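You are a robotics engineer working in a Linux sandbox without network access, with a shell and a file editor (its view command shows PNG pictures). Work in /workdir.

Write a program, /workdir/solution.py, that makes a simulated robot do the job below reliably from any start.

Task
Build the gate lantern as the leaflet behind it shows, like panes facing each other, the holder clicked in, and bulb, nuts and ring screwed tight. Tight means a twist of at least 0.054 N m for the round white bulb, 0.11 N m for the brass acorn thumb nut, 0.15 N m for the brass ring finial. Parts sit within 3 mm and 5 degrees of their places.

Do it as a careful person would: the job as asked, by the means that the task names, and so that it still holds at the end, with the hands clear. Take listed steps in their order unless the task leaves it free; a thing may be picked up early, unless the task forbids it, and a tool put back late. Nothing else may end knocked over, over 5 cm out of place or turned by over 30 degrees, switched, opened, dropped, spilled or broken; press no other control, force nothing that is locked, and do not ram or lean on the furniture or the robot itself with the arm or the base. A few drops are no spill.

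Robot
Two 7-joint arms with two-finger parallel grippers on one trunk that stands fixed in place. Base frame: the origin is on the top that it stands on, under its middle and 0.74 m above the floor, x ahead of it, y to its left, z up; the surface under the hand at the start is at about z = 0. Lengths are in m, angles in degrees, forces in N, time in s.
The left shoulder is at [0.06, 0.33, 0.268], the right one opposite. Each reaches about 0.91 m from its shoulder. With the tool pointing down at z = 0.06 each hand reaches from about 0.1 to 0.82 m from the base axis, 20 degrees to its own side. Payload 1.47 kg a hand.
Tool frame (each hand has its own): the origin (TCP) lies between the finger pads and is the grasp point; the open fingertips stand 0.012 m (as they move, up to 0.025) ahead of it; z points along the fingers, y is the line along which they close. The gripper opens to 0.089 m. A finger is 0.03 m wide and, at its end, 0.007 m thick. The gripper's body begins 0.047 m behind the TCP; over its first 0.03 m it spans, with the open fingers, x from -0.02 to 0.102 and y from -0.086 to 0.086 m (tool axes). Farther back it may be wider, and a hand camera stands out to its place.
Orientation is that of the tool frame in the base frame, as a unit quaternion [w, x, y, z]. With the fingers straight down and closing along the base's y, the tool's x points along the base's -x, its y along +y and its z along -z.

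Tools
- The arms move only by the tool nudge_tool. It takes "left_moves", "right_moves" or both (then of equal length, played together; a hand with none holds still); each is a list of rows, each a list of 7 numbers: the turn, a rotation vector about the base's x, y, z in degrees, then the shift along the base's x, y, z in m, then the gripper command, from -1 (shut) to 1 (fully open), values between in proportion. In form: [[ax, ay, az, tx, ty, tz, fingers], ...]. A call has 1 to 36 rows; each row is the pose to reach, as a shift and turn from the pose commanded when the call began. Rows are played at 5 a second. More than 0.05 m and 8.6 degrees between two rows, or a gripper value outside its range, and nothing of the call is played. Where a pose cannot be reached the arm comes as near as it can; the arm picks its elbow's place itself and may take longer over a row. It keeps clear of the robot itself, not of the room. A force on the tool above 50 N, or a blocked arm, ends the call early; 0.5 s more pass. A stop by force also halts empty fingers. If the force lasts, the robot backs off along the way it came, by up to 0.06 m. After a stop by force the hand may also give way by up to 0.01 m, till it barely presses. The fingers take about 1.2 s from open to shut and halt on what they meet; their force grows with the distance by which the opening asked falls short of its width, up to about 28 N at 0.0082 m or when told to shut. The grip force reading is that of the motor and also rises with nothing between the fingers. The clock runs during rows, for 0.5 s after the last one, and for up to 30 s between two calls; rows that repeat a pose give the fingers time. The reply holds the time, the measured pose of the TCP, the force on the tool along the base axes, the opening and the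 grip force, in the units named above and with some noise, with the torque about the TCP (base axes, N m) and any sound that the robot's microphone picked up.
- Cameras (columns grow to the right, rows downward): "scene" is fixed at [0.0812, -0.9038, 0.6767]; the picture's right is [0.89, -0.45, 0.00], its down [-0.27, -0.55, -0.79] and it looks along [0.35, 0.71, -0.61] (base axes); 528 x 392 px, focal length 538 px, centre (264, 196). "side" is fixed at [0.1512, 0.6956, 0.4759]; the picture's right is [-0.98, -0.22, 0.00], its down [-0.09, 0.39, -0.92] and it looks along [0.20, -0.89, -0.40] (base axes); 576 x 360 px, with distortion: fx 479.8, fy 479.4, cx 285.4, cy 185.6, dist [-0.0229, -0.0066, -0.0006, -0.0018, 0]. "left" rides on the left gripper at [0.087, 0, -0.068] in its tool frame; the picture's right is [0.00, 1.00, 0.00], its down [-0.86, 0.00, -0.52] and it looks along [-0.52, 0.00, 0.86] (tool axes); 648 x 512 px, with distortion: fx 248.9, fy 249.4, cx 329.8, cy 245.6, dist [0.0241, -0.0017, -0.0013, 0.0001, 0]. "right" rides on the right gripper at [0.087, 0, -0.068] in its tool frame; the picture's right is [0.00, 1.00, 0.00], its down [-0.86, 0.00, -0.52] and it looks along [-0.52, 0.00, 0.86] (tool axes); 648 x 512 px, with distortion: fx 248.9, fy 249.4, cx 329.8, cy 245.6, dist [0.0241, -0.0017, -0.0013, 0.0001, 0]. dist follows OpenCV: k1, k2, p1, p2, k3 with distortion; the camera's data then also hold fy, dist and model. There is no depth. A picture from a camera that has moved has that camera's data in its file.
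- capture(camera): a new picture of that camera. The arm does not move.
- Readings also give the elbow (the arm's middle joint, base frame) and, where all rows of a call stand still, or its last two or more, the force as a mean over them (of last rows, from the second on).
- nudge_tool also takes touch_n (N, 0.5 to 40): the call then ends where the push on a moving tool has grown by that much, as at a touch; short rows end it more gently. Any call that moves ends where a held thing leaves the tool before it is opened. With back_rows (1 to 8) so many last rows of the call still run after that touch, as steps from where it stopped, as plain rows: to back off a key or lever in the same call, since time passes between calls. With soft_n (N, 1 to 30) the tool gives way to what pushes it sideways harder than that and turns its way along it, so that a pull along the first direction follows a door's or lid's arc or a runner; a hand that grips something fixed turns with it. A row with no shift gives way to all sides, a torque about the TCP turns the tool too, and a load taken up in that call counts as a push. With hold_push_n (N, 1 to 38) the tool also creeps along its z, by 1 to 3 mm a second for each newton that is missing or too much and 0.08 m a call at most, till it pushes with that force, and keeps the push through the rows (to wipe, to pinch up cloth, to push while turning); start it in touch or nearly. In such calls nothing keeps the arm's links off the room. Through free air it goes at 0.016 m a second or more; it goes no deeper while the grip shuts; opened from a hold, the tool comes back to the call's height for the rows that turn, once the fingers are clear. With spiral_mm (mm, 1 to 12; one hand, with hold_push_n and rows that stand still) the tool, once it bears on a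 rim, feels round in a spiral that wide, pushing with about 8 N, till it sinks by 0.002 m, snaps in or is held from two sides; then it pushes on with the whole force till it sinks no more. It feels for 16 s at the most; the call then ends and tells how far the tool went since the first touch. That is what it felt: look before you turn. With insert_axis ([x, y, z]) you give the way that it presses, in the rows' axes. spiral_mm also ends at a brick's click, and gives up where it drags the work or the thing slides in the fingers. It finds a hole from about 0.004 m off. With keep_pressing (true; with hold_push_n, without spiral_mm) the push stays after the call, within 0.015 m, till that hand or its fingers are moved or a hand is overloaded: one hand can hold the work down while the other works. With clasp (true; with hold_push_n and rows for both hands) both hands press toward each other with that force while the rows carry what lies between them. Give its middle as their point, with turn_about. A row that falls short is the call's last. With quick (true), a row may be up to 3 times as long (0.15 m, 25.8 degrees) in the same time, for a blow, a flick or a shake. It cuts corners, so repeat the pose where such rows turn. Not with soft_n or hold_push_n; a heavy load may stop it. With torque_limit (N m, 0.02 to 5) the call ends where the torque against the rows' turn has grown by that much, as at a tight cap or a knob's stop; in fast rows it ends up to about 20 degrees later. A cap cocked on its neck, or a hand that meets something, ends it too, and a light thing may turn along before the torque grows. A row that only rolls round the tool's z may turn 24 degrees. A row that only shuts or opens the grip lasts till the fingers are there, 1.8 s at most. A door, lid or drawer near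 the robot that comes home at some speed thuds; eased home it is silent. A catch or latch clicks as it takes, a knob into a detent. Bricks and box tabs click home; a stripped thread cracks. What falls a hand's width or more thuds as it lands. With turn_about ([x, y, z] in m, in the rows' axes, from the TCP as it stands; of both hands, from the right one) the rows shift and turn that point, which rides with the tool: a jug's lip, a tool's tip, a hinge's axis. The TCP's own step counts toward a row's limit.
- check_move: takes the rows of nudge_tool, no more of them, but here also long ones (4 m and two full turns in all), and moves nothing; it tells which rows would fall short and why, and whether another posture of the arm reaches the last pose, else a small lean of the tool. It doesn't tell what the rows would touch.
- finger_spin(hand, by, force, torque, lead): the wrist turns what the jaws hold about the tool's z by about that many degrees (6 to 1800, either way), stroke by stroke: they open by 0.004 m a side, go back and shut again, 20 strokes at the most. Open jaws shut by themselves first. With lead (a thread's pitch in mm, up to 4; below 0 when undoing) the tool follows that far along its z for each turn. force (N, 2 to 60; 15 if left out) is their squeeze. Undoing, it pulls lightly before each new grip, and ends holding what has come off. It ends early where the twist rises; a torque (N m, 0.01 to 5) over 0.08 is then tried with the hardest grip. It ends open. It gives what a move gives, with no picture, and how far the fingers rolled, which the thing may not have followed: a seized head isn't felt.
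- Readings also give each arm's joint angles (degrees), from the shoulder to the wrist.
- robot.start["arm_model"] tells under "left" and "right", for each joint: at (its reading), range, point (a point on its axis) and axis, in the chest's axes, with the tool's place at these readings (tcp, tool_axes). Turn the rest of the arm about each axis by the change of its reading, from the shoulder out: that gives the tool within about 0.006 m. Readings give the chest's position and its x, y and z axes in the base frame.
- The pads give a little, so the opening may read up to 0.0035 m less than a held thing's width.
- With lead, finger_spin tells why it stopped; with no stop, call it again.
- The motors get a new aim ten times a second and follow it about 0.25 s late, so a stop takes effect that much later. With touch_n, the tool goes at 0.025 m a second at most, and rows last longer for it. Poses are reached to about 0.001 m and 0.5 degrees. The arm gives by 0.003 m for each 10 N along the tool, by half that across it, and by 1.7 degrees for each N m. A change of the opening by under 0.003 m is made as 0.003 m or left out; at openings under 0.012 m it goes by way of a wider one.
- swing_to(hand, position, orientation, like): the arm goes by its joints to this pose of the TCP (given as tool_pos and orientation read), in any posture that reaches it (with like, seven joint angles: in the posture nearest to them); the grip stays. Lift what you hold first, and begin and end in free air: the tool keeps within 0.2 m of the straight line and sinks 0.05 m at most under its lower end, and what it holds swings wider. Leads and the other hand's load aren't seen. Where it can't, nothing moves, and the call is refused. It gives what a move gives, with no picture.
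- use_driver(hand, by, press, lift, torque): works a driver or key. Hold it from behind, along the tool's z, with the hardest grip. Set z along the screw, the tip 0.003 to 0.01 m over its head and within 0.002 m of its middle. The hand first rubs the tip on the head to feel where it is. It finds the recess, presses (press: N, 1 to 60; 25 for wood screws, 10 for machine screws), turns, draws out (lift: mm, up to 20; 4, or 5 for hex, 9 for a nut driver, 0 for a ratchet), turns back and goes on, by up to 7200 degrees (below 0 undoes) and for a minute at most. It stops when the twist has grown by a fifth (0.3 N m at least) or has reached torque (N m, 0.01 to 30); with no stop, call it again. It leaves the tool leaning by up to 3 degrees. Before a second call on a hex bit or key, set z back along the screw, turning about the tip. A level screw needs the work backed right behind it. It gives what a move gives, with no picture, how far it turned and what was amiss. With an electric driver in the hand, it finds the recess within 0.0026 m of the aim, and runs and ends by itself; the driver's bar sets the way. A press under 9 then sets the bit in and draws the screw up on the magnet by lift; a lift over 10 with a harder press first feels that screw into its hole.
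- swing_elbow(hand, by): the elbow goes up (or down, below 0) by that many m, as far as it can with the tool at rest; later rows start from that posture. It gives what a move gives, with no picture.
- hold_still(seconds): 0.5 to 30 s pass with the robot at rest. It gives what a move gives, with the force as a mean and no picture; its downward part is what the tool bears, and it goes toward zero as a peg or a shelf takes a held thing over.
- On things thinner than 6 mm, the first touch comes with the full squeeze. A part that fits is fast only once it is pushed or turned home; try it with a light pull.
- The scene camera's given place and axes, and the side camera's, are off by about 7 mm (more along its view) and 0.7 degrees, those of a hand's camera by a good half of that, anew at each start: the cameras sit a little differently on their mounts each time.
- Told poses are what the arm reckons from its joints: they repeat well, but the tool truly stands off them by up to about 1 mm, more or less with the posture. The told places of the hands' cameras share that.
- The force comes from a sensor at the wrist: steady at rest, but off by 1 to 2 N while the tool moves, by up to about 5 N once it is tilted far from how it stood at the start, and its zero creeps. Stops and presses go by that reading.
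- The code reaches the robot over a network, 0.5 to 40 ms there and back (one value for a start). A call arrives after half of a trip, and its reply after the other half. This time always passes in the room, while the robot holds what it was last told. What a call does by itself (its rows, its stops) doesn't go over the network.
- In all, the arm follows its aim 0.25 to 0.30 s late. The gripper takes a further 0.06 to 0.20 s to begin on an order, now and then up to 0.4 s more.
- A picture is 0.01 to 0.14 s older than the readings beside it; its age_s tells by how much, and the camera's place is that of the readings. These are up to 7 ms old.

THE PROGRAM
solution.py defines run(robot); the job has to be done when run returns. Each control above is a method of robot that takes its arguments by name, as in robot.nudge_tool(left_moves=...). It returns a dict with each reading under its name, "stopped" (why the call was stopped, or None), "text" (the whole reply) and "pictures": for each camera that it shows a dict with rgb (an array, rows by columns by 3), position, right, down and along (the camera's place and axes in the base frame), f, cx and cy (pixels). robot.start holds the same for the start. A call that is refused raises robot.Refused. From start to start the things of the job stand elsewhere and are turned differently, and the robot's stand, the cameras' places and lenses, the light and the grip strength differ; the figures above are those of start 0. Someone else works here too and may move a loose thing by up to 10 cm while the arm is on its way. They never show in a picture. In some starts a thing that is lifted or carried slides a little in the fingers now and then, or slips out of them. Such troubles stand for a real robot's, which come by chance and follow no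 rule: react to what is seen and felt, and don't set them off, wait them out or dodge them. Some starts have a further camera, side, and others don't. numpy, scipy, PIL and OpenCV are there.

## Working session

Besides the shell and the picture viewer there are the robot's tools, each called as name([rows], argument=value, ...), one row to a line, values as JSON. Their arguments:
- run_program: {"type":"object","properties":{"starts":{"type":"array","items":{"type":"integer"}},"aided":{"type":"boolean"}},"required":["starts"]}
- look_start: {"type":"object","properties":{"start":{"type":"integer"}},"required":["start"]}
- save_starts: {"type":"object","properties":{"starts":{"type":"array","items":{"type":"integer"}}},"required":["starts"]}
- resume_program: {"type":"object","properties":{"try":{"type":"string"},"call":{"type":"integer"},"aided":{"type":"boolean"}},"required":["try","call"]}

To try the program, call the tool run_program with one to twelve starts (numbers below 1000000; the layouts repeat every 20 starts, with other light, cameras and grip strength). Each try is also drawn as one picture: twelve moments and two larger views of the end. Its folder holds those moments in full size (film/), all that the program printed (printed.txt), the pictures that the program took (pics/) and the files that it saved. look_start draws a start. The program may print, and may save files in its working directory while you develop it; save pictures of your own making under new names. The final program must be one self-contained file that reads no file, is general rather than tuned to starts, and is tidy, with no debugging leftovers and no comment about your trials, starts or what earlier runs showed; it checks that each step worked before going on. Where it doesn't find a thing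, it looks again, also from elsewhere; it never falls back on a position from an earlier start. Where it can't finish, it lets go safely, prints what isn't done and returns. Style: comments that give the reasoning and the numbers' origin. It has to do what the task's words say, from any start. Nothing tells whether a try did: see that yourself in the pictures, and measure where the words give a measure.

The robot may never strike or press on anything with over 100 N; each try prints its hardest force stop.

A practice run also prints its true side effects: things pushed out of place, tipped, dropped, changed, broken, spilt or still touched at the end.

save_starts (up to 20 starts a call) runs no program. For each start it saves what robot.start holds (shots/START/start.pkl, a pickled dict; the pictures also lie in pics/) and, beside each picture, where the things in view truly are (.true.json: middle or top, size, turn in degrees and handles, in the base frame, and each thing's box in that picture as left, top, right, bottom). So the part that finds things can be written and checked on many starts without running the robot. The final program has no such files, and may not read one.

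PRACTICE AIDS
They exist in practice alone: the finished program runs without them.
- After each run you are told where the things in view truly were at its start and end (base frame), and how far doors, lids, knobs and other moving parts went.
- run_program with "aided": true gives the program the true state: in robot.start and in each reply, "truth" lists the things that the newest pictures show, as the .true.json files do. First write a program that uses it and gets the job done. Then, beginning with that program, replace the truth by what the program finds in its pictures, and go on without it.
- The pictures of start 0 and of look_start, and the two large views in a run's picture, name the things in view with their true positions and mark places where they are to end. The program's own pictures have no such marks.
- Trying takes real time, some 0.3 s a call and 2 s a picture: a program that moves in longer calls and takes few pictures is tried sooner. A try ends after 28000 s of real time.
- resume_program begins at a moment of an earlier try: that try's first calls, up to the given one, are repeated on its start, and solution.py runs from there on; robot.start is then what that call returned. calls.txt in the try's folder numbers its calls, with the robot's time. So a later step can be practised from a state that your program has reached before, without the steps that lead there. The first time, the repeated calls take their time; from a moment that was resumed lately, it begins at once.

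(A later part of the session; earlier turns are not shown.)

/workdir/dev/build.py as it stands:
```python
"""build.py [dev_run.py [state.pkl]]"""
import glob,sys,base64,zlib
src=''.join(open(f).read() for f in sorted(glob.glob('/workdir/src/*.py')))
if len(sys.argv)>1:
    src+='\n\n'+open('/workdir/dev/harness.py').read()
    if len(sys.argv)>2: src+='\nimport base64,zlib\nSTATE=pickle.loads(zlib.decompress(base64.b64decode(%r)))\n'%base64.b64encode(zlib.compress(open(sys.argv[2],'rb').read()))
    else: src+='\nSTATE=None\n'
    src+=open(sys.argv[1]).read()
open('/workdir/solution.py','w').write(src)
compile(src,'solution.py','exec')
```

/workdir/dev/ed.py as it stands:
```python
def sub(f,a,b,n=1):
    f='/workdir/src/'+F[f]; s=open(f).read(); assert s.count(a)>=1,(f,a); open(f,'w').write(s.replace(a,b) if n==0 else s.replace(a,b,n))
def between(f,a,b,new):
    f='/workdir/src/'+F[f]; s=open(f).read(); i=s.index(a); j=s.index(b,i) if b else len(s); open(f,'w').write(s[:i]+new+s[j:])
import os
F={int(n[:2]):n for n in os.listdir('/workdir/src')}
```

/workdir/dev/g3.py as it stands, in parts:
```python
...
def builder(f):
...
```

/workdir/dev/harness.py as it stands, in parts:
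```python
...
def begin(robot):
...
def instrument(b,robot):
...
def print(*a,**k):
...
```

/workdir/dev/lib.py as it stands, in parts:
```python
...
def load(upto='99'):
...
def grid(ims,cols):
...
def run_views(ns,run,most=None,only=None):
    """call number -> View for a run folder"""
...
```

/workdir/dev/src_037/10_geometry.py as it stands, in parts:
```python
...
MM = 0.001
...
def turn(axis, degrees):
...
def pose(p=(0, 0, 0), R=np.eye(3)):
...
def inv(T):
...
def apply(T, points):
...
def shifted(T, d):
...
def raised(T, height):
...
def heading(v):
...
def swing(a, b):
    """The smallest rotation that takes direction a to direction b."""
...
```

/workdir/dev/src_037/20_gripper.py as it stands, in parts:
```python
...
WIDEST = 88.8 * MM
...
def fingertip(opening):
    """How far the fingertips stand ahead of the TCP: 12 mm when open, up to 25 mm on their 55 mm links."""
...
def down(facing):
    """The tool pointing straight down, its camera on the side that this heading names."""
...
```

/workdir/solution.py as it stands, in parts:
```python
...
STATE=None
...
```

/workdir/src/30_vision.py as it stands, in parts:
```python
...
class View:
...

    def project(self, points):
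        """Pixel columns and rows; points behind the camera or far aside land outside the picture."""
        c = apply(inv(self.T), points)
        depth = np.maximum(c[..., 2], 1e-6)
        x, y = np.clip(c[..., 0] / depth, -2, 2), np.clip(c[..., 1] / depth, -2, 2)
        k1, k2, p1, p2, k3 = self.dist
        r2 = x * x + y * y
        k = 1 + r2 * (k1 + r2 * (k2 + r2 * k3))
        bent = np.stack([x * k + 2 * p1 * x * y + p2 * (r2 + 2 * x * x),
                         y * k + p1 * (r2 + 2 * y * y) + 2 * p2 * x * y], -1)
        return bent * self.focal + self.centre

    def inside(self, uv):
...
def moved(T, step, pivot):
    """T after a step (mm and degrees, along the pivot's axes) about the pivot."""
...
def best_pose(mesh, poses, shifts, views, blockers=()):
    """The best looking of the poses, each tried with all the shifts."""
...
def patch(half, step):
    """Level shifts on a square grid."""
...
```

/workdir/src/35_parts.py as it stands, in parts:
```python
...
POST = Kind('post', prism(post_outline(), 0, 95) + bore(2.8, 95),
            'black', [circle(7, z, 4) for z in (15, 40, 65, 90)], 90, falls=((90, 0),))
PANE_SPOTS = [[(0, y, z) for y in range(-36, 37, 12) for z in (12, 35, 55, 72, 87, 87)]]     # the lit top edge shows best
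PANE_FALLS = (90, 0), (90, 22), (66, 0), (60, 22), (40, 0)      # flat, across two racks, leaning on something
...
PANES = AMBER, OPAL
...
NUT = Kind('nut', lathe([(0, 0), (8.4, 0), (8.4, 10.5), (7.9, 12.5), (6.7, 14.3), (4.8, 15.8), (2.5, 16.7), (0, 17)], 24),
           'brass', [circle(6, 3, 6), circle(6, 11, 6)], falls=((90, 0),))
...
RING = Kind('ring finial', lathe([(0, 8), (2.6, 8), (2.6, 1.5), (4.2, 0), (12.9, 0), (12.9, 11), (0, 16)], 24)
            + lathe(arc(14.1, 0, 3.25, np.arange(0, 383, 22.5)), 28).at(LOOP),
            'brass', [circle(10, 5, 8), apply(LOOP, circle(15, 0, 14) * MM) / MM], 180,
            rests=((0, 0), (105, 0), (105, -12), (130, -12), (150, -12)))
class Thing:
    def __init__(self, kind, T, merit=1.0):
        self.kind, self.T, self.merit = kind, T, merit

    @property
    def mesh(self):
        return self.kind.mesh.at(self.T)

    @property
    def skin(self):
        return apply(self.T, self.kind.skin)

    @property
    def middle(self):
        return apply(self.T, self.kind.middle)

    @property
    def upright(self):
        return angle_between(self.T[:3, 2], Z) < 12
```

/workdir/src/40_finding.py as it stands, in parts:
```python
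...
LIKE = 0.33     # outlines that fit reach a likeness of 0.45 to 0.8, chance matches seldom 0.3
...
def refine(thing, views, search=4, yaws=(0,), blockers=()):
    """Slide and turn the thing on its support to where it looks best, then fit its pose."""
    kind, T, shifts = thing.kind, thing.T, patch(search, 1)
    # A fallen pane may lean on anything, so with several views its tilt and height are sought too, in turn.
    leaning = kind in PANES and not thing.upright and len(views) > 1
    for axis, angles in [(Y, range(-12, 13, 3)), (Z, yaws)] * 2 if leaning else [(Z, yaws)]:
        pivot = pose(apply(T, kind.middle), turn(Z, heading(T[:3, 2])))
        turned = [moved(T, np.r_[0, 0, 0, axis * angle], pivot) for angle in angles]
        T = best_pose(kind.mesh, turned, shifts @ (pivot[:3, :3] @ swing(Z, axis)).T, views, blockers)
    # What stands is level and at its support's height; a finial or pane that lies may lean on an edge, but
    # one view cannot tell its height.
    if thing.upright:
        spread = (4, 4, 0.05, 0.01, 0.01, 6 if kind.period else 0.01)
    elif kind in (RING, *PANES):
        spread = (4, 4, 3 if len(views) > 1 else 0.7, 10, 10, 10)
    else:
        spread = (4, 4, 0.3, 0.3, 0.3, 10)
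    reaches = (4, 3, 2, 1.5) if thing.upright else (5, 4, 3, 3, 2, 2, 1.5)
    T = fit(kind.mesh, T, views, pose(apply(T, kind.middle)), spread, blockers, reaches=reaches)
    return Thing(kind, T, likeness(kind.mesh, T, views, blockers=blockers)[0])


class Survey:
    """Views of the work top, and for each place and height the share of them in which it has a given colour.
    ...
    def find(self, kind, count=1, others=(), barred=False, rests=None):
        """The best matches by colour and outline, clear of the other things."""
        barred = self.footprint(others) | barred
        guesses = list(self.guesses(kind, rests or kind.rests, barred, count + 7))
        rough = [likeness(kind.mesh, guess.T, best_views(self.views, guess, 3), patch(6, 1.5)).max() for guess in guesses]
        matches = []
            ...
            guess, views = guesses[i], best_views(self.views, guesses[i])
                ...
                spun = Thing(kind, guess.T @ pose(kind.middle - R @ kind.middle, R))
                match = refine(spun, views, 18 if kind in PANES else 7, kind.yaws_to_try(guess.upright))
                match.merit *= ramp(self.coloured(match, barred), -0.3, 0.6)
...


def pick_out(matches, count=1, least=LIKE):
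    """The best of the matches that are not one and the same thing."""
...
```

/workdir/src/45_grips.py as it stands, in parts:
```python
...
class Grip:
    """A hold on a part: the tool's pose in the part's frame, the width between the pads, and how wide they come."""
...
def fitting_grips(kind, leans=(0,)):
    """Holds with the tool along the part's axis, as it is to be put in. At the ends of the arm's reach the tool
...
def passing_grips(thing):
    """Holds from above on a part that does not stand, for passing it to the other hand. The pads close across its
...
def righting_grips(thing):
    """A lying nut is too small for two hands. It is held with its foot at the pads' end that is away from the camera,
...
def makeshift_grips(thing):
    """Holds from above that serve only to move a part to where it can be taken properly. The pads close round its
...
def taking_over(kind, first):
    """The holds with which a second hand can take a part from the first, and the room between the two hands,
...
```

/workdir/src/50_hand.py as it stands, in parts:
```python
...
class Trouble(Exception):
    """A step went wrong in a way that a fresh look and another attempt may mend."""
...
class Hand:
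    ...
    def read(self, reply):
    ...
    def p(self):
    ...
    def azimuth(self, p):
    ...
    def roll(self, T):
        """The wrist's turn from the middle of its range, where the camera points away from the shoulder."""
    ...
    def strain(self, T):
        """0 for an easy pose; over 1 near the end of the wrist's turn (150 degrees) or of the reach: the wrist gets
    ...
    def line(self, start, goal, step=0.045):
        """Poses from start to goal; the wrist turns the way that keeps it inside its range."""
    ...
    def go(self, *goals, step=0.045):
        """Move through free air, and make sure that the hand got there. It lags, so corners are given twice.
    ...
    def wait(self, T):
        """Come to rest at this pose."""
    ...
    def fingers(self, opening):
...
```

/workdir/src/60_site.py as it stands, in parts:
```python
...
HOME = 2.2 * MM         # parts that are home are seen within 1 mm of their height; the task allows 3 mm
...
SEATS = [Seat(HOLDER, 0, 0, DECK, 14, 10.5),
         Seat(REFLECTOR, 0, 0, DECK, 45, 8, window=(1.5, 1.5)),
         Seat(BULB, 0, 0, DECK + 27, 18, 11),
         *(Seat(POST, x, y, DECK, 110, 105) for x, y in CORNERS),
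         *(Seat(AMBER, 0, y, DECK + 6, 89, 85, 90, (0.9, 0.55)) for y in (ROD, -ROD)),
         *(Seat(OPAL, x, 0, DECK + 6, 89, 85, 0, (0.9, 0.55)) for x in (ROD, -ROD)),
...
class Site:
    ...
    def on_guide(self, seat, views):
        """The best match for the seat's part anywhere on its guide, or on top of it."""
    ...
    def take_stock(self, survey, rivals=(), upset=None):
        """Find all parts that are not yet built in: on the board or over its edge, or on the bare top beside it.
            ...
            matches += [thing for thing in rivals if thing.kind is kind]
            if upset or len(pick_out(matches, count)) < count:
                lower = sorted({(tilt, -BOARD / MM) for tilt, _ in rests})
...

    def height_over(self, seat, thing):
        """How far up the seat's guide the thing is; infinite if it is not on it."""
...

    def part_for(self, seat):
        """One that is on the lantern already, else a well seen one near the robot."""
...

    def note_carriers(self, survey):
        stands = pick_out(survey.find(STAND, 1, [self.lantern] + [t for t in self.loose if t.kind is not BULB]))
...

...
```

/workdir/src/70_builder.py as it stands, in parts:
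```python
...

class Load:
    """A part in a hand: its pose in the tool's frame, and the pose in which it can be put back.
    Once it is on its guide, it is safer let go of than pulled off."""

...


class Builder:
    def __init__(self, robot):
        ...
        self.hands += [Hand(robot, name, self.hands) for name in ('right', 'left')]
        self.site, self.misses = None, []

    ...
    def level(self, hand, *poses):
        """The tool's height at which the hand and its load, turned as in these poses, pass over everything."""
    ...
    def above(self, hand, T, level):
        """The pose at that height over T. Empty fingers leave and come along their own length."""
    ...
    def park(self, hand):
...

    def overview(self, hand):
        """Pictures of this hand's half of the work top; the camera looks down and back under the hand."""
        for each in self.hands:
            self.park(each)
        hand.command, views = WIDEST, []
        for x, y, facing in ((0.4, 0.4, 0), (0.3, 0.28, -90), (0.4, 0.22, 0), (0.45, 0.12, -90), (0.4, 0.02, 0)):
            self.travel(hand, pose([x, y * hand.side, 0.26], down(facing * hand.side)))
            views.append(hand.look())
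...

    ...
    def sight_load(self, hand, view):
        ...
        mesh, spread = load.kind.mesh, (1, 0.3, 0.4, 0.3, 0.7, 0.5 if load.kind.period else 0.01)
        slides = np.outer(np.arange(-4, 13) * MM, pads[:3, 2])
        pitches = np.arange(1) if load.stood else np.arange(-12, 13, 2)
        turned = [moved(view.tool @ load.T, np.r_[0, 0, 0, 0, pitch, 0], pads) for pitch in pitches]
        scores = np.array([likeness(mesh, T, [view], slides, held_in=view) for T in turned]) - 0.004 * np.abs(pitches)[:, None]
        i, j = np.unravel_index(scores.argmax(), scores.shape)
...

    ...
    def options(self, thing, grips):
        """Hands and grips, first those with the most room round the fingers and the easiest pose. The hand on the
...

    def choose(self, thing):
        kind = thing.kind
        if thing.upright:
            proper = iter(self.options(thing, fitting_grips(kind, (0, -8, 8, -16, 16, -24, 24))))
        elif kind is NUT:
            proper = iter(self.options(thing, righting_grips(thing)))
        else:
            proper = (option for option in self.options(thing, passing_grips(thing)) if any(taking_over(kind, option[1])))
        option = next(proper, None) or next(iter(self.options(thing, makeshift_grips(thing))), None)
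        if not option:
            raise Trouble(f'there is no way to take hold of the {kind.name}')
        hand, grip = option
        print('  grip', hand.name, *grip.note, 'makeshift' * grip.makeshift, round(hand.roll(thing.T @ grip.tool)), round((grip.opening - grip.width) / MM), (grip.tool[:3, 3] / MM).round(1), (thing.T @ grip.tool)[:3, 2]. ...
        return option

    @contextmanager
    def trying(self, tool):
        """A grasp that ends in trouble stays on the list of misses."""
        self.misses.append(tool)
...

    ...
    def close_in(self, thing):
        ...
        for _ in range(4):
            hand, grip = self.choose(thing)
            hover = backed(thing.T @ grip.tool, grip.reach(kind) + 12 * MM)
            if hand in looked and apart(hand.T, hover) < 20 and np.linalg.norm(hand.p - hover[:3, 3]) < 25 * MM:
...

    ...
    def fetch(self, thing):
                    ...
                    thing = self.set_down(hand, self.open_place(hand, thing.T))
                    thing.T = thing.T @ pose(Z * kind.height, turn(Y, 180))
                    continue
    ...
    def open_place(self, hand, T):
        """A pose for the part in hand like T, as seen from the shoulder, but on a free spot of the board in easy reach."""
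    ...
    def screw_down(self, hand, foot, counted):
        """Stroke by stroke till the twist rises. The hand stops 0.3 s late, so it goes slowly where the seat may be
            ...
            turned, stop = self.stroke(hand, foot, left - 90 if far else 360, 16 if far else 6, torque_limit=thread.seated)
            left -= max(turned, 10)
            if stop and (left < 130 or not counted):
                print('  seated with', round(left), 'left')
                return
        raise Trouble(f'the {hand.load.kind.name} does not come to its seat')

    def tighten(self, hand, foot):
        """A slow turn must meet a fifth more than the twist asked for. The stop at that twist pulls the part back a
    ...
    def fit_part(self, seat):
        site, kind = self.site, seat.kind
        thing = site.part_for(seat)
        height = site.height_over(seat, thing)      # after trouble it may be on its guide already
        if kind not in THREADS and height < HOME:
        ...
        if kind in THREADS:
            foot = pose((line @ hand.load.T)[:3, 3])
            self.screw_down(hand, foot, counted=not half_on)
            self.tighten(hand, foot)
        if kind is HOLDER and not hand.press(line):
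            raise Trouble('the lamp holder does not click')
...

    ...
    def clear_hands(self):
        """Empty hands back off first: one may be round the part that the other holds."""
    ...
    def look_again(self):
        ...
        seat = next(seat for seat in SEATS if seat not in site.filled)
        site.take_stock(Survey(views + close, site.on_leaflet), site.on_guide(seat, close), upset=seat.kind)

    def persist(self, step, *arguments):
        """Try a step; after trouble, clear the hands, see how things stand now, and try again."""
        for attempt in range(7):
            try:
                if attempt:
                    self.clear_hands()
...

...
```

View /workdir/v/n2.png

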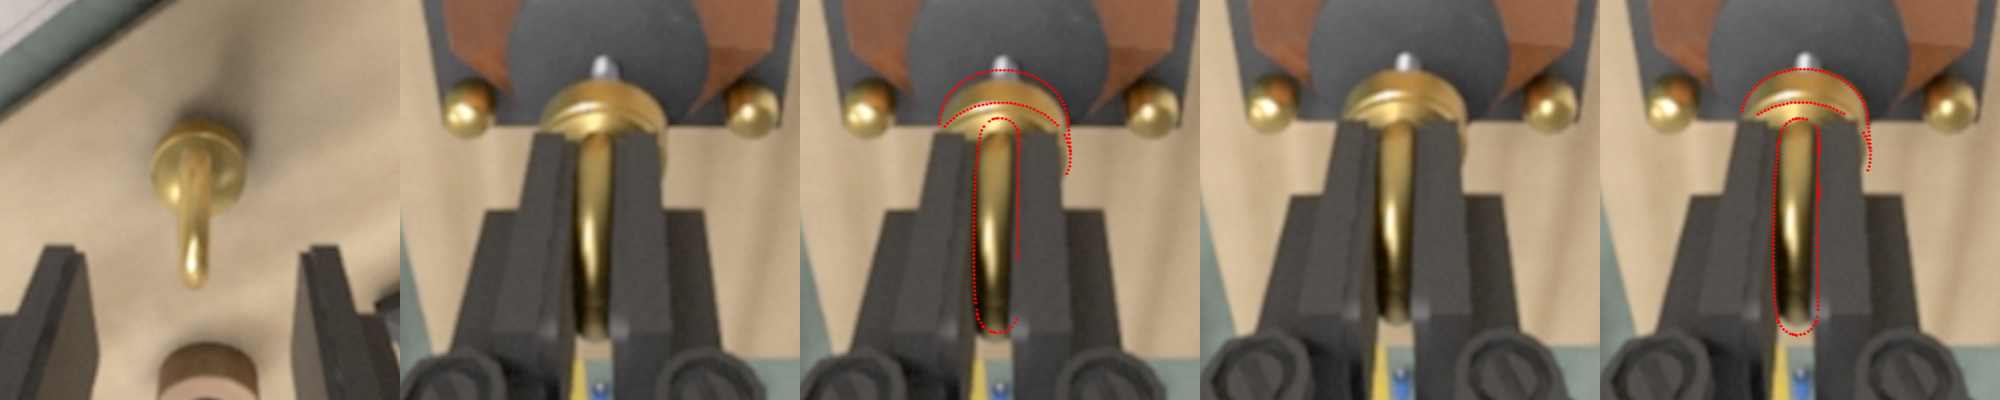

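```bash
cd /workdir && cat > dev/d1.py <<'EOF'
import re,glob,sys
for f in sorted(sum((glob.glob('/workdir/runs/'+p+'/log.txt') for p in sys.argv[1:]),[])):
    L=open(f).read().split('\n'); seats=len({l.split()[2] for l in L if l.startswith('== SEAT')}); out=[]
    tg=None
    for i,l in enumerate(L):
        m=re.match(r'   \[\d+\] t=(\S+) nudge (\w) 1  p=\[(.*?)\].* w=(\S+)/(\S+)',l)
        if m and float(m[5])>20: tg=(float(m[1]),[float(x) for x in m[3].split(',')])
        if 'slipped out' in l:
            c=next(x for x in L[i::-1] if x.startswith('   [') and 'nudge' in x); m=re.match(r'   \[\d+\] t=(\S+) .*?p=\[(.*?)\]',c); p=[float(x) for x in m[2].split(',')]
            out.append(f"{l.split()[2]}@{float(m[1])-tg[0]:.1f}s dz={p[2]-tg[1][2]:.0f} dxy={((p[0]-tg[1][0])**2+(p[1]-tg[1][1])**2)**.5:.0f}")
        if 'Trouble-SLIDE' in l: out.append('slide:'+l.split()[1])
    if seats>3: print(f.split('/')[-2],seats,'; '.join(out))
EOF
python dev/d1.py '029*' '030*' '032*' '034*' '035*' '036*' '037*' '042*'
```

```text
029_start28 16 slide:amber; slide:amber; slide:opal; slide:opal
029_start31 19 slide:bulb; slide:post; slide:post; slide:nut
029_start37 13 slide:bulb; slide:post; slide:amber
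030_start21 16 amber@1.4s dz=30 dxy=1
030_start22 15 
030_start23 19 
030_start27 19 
030_start28 15 
030_start29 19 slide:lamp
030_start36 19 slide:amber
030_start37 16 post@1.5s dz=30 dxy=1
032_start41 19 slide:post; slide:top; slide:top
032_start42 19 
032_start44 19 
032_start45 19 
032_start48 19 
032_start52 19 opal@1.3s dz=31 dxy=0
032_start53 19 slide:lamp; amber@1.6s dz=30 dxy=1; slide:amber; ring@36.0s dz=36 dxy=317
032_start57 19 
032_start58 16 slide:opal; nut@5.5s dz=161 dxy=133
032_start59 19 
037_start49 11 post@1.5s dz=30 dxy=0; opal@2.4s dz=152 dxy=1
037_start54 19 slide:post
037_start56 19 
037_start60 19 post@1.6s dz=30 dxy=0; post@1.6s dz=30 dxy=0
037_start63 16 post@1.4s dz=30 dxy=1; slide:top
037_start66 19 
037_start67 19 
037_start72 19 slide:post
042_start62 16 nut@3.0s dz=161 dxy=5
042_start68 19 
042_start69 19 
042_start70 5 post@2.6s dz=152 dxy=3
042_start71 19 slide:nut
042_start75 19 slide:amber; amber@5.8s dz=152 dxy=233; slide:amber
042_start77 19 ring@1.5s dz=30 dxy=0
042_start83 19 slide:opal; ring@3.9s dz=207 dxy=40
042_start86 19 
042_start92 19 slide:reflector; ring@11.2s dz=-84 dxy=83
```

```bash
cd /workdir/dev && cp -r ../src src_042 && cat > e7.py <<'EOF'
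from ed import *
# screening by the lantern
sub(30,'''    def project(self, points):''','''    def past(self, points):
        """This view without the pixels that a thing covers, given by points on its faces."""
        view, covered = copy.copy(self), np.zeros(self.free.shape, np.uint8)
        uv = self.project(points)
        covered[tuple(uv[self.inside(uv), ::-1].round().astype(int).T)] = 1
        view.free = self.free & (cv2.morphologyEx(covered, cv2.MORPH_CLOSE, np.ones((11, 11))) == 0)
        return view

    def project(self, points):''')
sub(70,'''    def overview(self, hand):
        """Pictures of this hand's half of the work top; the camera looks down and back under the hand."""
        for each in self.hands:
            self.park(each)
        hand.command, views = WIDEST, []
        for x, y, facing in ((0.4, 0.4, 0), (0.3, 0.28, -90), (0.4, 0.22, 0), (0.45, 0.12, -90), (0.4, 0.02, 0)):
''','''    def overview(self, hand):
        """Pictures of this hand's half of the work top; the camera looks down and back under the hand."""
        for each in self.hands:
            self.park(each)
        hand.command, views = WIDEST, []
        for x, y, facing in ROUNDS[self.attempt % 2]:
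''')
sub(70,'''

class Load:''','''# Where the left hand looks from (x, y, facing); the right one mirrors it. Attempts at a step take them in turn.
ROUNDS = (((0.4, 0.4, 0), (0.3, 0.28, -90), (0.4, 0.22, 0), (0.45, 0.12, -90), (0.4, 0.02, 0)),
          ((0.42, 0.5, -30), (0.3, 0.36, 0), (0.44, 0.26, -60), (0.3, 0.16, -10), (0.22, 0.06, -70), (0.46, 0, -30)))


class Load:''')
sub(70,"self.site, self.misses = None, []","self.site, self.misses, self.attempt = None, [], 0")
sub(70,'''        for attempt in range(7):
            try:
                if attempt:''','''        for self.attempt in range(7):
            try:
                if self.attempt:''')
sub(70,'''        site.take_stock(Survey(views + close, site.on_leaflet), site.on_guide(seat, close), upset=seat.kind)''',
'''        survey = Survey([view.past(site.lantern.skin) for view in views + close], site.on_leaflet)
        site.take_stock(survey, site.on_guide(seat, close), upset=seat.kind)''')
# which part
between(60,'    def part_for(self, seat):','    def note_carriers','''    def parts_for(self, seat):
        """First one that is on the lantern already, then well seen ones near the robot."""
        things = [thing for thing in self.loose if thing.kind is seat.kind]
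        if not things:
            raise Trouble(f'no {seat.kind.name} is in sight')
        return sorted(things, key=lambda thing: (np.linalg.norm((thing.T - self.lantern.T)[:2, 3]) > 0.08,
                                                 0.1 * thing.middle[0] - min(thing.merit, 0.5)))

''')
between(70,'    def choose(self, thing):','    @contextmanager','''    def choose(self, thing):
        """The best hand and grip, or None. A fallen post or pane may be taken by either end."""
        kind, option = thing.kind, None
        if thing.upright:
            option = next(iter(self.options(thing, fitting_grips(kind, (0, -8, 8, -16, 16, -24, 24)))), None)
        elif kind is NUT:
            option = next(iter(self.options(thing, righting_grips(thing))), None)
        else:
            for end in [thing.T] + [thing.reversed] * (kind in (POST, *PANES)):
                thing.T = end
                option = next((o for o in self.options(thing, passing_grips(thing)) if any(taking_over(kind, o[1]))), None)
                if option:
                    break
        option = option or next(iter(self.options(thing, makeshift_grips(thing))), None)
        if option: hand, grip = option; print('  grip', hand.name, *grip.note, 'makeshift' * grip.makeshift, round(hand.roll(thing.T @ grip.tool)), round((grip.opening - grip.width) / MM), (grip.tool[:3, 3] / MM).round(1), (thing.T @ grip.tool)[:3, 2].round(2), grip.tool[:3, 0].round(2))
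        return option

''')
sub(70,'''            hand, grip = self.choose(thing)
            hover''','''            hand, grip = self.choose(thing) or (None, None)
            if not grip:
                raise Trouble(f'there is no way to take hold of the {kind.name}')
            hover''')
sub(70,'''        thing = site.part_for(seat)
''','''        things = site.parts_for(seat)       # the ones that can be taken now make room for the others
        thing = next((thing for thing in things[:-1] if site.height_over(seat, thing) < HOME or self.choose(thing)), things[-1])
''')
sub(70,"thing.T = thing.T @ pose(Z * kind.height, turn(Y, 180))","thing.T = thing.reversed")
sub(35,'''    @property
    def upright(self):''','''    @property
    def reversed(self):
        """Its pose with the ends changed."""
        return self.T @ pose(Z * self.kind.height, turn(Y, 180))

    @property
    def upright(self):''')
# leaning posts
sub(35,"90, falls=((90, 0),))\nPANE","90, falls=((90, 0), (76, 0), (55, 0)))\nPANE")
sub(40,"# A fallen pane may lean on anything","# A fallen pane or post may lean on anything")
sub(40,"leaning = kind in PANES and","leaning = kind in (POST, *PANES) and")
sub(40,"a finial or pane that lies may lean on an edge, but\n    # one view","a finial, post or pane that lies may lean on an edge,\n    # but one view")
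sub(40,"elif kind in (RING, *PANES):","elif kind in (RING, POST, *PANES):")
sub(40,"18 if kind in PANES else 7","18 if kind in PANES or kind is POST and not guess.upright else 7")
# slides
sub(70,'''        slides = np.outer(np.arange(-4, 13) * MM, pads[:3, 2])
''','''        slides = np.outer(np.arange(-4, 13) * MM, pads[:3, 2])
        if load.stood:      # it cannot be deeper in the fingers; what looks so is a shift along the pads
            slides[:4] = np.outer(np.arange(-4, 0) * 0.8 * MM, pads[:3, 0])
''')
# follow the pull while screwing
sub(70,'''            left -= max(turned, 10)
            if stop and (left < 130 or not counted):
                print('  seated with', round(left), 'left')
                return
''','''            left -= max(turned, 10)
            if np.linalg.norm(hand.force[:2]) > 5:      # off the true axis, the hand would drag the lantern about
                foot = shifted(foot, hand.force * [1, 1, 0] * 0.2 * MM)
            if stop and (left < 130 or not counted):
                print('  seated with', round(left), 'left')
                return foot
''')
sub(70,'''            foot = pose((line @ hand.load.T)[:3, 3])
            self.screw_down(hand, foot, counted=not half_on)
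            self.tighten(hand, foot)
''','''            foot = self.screw_down(hand, pose((line @ hand.load.T)[:3, 3]), counted=not half_on)
            self.tighten(hand, foot)
''')
EOF
export PYTHONPATH=.:$PYTHONPATH; python e7.py; cat > n3.py <<'EOF'
from g3 import *
run='042_start62'; b=builder(f'/workdir/runs/{run}/state_15_533.pkl'); s=b.site
for h in b.hands: print([round(h.strain(pose([x,y*h.side,0.26],down(f*h.side))),2) for r in ROUNDS for x,y,f in r])
views=list(run_views(ns,run,only=set(range(498,534))).values()); t0=time.process_time()
S=Survey([v.past(s.lantern.skin) for v in views],s.on_leaflet); s.take_stock(S,upset=NUT); print([(t.middle*1000).round() for t in s.loose],time.process_time()-t0)
t=s.parts_for(SEATS[15])[0]; print(heading(t.T[:3,2])); h,g=b.choose(t)
h.load=Load(NUT,g,t.T); s.loose.remove(t); p=t.middle+[0,0,0.06]; leaning=pose(p,down(h.azimuth(p))@turn(Y,57)); print(b.open_place(h,leaning@h.load.T)[:3,3])
cv2.imwrite('/workdir/v/n3.png',grid([(v.raw[...,::-1]*(0.4+0.6*v.free[...,None])).astype(np.uint8)[::2,::2] for v in S.views[-8:]],4))
run='042_start70'; b=builder(f'/workdir/runs/{run}/state_4_242.pkl'); s=b.site
views=list(run_views(ns,run,only=set(range(209,243))).values()); t0=time.process_time()
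S=Survey([v.past(s.lantern.skin) for v in views],s.on_leaflet); s.take_stock(S,upset=POST); print([((t.middle*1000).round(),t.T[:3,2].round(2)) for t in s.loose if t.kind is POST],time.process_time()-t0)
t=[t for t in s.loose if t.kind is POST and not t.upright][0]; t0=time.process_time(); print(b.choose(t),time.process_time()-t0)
s.loose=[u for u in s.loose if u.kind is not POST or u is t]; print(b.choose(t))
EOF
python n3.py
```

```text
[0.0, 0.07, 0.0, 0.03, 0.01, 0.02, np.float64(0.0), 0.01, 0.0, np.float64(0.0), np.float64(0.01)]
[0.0, 0.07, 0.0, 0.03, 0.01, 0.02, np.float64(0.0), 0.01, 0.0, np.float64(0.0), np.float64(0.01)]
  stock [('roof', 0.51), ('rain', 0.72), ('ring', 0.48, 'lying'), ('nut', 0.49, 'lying')]
[array([ 419., -320.,   47.]), array([ 292., -446.,   27.]), array([ 404., -536.,   20.]), array([ 208., -220.,   20.])] 1.7485540889999998
-7.109543793942351Traceback (most recent call last):
  File "/workdir/dev/n3.py", line 6, in <module>
    t=s.parts_for(SEATS[15])[0]; print(heading(t.T[:3,2])); h,g=b.choose(t)
                                                            ^^^
TypeError: cannot unpack non-iterable NoneType object
```

```bash
cd /workdir/dev && cat > e7.py <<'EOF'
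from ed import *
between(45,'def makeshift_grips','def taking_over','''def makeshift_grips(thing):
    """Holds from above that serve only to move a part to where it can be taken properly. The pads close round its
    bulk, best where it is narrowest, and reach 6 mm past its widest line if their lower corners stay off the ground."""
    skin, bulk = thing.skin, apply(thing.T, thing.kind.bulk)
    for facing, lean, along in itertools.product(range(0, 360, 10), (0, -15, 15, -30, 30), (0, -8, 8)):
        T = pose(bulk, down(facing) @ turn(Y, lean)) @ pose(X * along * MM)
        x, y, z = apply(inv(T), skin).T
        y, z = y[np.abs(x) < 14 * MM], z[np.abs(x) < 14 * MM]
        if len(y) and np.ptp(y) < WIDEST - 6 * MM:
            widest = max(z[side > side.max() - 0.5 * MM].min() for side in (y, -y))
            ground = (T[2, 3] - 15 * MM * abs(T[2, 0]) - skin[:, 2].min() - 1 * MM) / -T[2, 2]
            depth = min(widest + 6 * MM, z.min() + 45 * MM, ground)
            tool = inv(thing.T) @ T @ pose([0, (y.min() + y.max()) / 2, depth - fingertip(np.ptp(y))])
            for play in (12, 6) * int(depth > widest + 1.5 * MM):
                merit = (0.3 * play - 0.2 * abs(along) - 0.1 * abs(lean)) * MM - 0.5 * np.ptp(y)
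                yield Grip(tool, np.ptp(y), play * MM, merit, makeshift=True)


''')
EOF
export PYTHONPATH=.:$PYTHONPATH; python e7.py; python n3.py
```

```text
[0.0, 0.07, 0.0, 0.03, 0.01, 0.02, np.float64(0.0), 0.01, 0.0, np.float64(0.0), np.float64(0.01)]
[0.0, 0.07, 0.0, 0.03, 0.01, 0.02, np.float64(0.0), 0.01, 0.0, np.float64(0.0), np.float64(0.01)]
  stock [('roof', 0.51), ('rain', 0.72), ('ring', 0.48, 'lying'), ('nut', 0.49, 'lying')]
[array([ 419., -320.,   47.]), array([ 292., -446.,   27.]), array([ 404., -536.,   20.]), array([ 208., -220.,   20.])] 1.8815861389999997
-7.109543793942351
  grip left 6.0 0.8 0.02 makeshift 56 12 [-20.7   0.7   2. ] [ 0.24 -0.09 -0.97] [-0.26 -0.22  0.94]
[ 0.17674411 -0.26076719  0.01838017]
  stock [('top ', 0.78), ('roof', 0.62), ('rain', 0.76), ('ambe', 0.76), ('ambe', 0.72), ('opal', 0.8), ('ring', 0.53, 'lying'), ('nut', 0.73), ('nut', 0.77), ('nut', 0.71), ('nut', 0.69), ('opal', 0.73), ('post', 0.68), ('post', 0.65), ('post', 0.62, 'lying')]
[(array([466., 155.,  60.]), array([ 0., -0.,  1.])), (array([396., 156.,  60.]), array([ 0., -0.,  1.])), (array([362., 175.,  21.]), array([-0.25,  0.97,  0.  ]))] 65.178237078
  grip left 3.5 3.0 0.73  138 12 [-21.7   0.1 -11.8] [-0.07  0.25 -0.97] [-0.26  0.    0.97]
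(<Hand object at 0x7f7861a0b360>, <Grip object at 0x7f78616464d0>) 1.8234548260000025
  grip left 6.0 3.0 0.01  -47 7 [-20.5   0.1  39. ] [ 0. -0. -1.] [-0.  0. -1.]
(<Hand object at 0x7f7861a0b360>, <Grip object at 0x7f78614c15d0>)
```

```bash
cd /workdir/dev && cat > e7.py <<'EOF'
from ed import *
between(40,"    kind, T, shifts = thing.kind, thing.T, patch(search, 1)","    # What stands is level",'''    kind, T = thing.kind, thing.T
    # A fallen pane or post may lean on anything, so with several views its tilt and height are sought too, in turn.
    leaning = kind in (POST, *PANES) and not thing.upright and len(views) > 1
    for k, (axis, angles) in enumerate([(Y, range(-12, 13, 3)), (Z, yaws)] * 2 if leaning else [(Z, yaws)]):
        pivot = pose(apply(T, kind.middle), turn(Z, heading(T[:3, 2])))
        turned = [moved(T, np.r_[0, 0, 0, axis * angle], pivot) for angle in angles]
        shifts = patch(min(search, 8), 1) if k > 1 else patch(search, max(search / 12, 1))
        T = best_pose(kind.mesh, turned, shifts @ (pivot[:3, :3] @ swing(Z, axis)).T, views, blockers)
''')
sub(60,"if upset or len(pick_out(matches, count)) < count:","if len(pick_out(matches, count, 1.5 * LIKE if upset else LIKE)) < count:")
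EOF
export PYTHONPATH=.:$PYTHONPATH; python e7.py; cat > r9.py <<'EOF'
def run(robot):
    """whole job with forced drops"""
    robot,b=begin(robot); instrument(b,robot)
    rng=np.random.default_rng(int(abs(robot.start['left_tool_pos'][0])*1e6)+1)
    todo=[False]; _travel=b.travel
    def travel(hand,goal):
        if not(hand.load and todo[0]): return _travel(hand,goal)
        todo[0]=False; level=b.level(hand,hand.aim,goal); a,c=b.above(hand,hand.aim,level),b.above(hand,goal,level)
        if rng.random()<0.45: hand.go(raised(hand.aim,(a[2,3]-hand.aim[2,3])*rng.uniform(0.4,1)))
        else:
            P=hand.line(a,c,0.005); hand.go(a,P[int(rng.uniform(0,0.9)*len(P))])
        L=hand.load; hand.load=None; LAST['DROP']=[19,L.kind.name]
        print('Trouble-FORCED',L.kind.name,'at',(apply(hand.T@L.T,L.kind.middle)*1000).round(),'from lantern',((apply(hand.T@L.T,L.kind.middle)-b.site.lantern.T[:3,3])[:2]*1000).round())
        hand.fingers(max(L.grip.width+0.006,0.013)); hand.wait(hand.aim)
        raise Trouble('dropped')
    b.travel=travel
    try:
        if not STATE: b.persist(b.get_bearings)
        for seat in SEATS:
            if seat not in b.site.filled:
                todo[0]=seat.kind in (POST,NUT,RING,*PANES) and rng.random()<(1 if seat.kind is RING else 0.55)
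                b.persist(b.fit_part,seat)
        print('The lantern is built.')
    except Trouble as t: print('GIVE UP',t)
    b.clear_hands()
EOF
cd ..; python dev/build.py dev/r9.py; cd dev; timeout 200 python p1.py 4 6 7
```

```text
4 a [0.19, 0.239, 0.01] 101 (array([-3., -1., 11.]), 115, -90, 0.61) others [('o', [466.0, 245.0, 56.0], 0.79), ('a', [396.0, 245.0, 56.0], 0.69), ('o', [274.0, 236.0, 31.0], 0.8)] 19
4 o [0.274, 0.236, 0.031] 66 (array([0., 0., 0.]), 67, -90, 0.8) others [('a', [396.0, 245.0, 56.0], 0.69), ('a', [187.0, 238.0, 21.0], 0.61), ('o', [466.0, 245.0, 56.0], 0.79)] 17
6 o [0.316, 0.293, 0.045] 42 (array([-0., -2.,  5.]), 39, 90, 0.73) others [('a', [206.0, 294.0, 56.0], 0.71), ('a', [349.0, 293.0, 56.0], 0.6), ('o', [415.0, 295.0, 56.0], 0.69)] 5
7 o [0.427, 0.243, 0.036] 90 (array([ 1., -1., -1.]), 90, 91, 0.94) others [] 18
```

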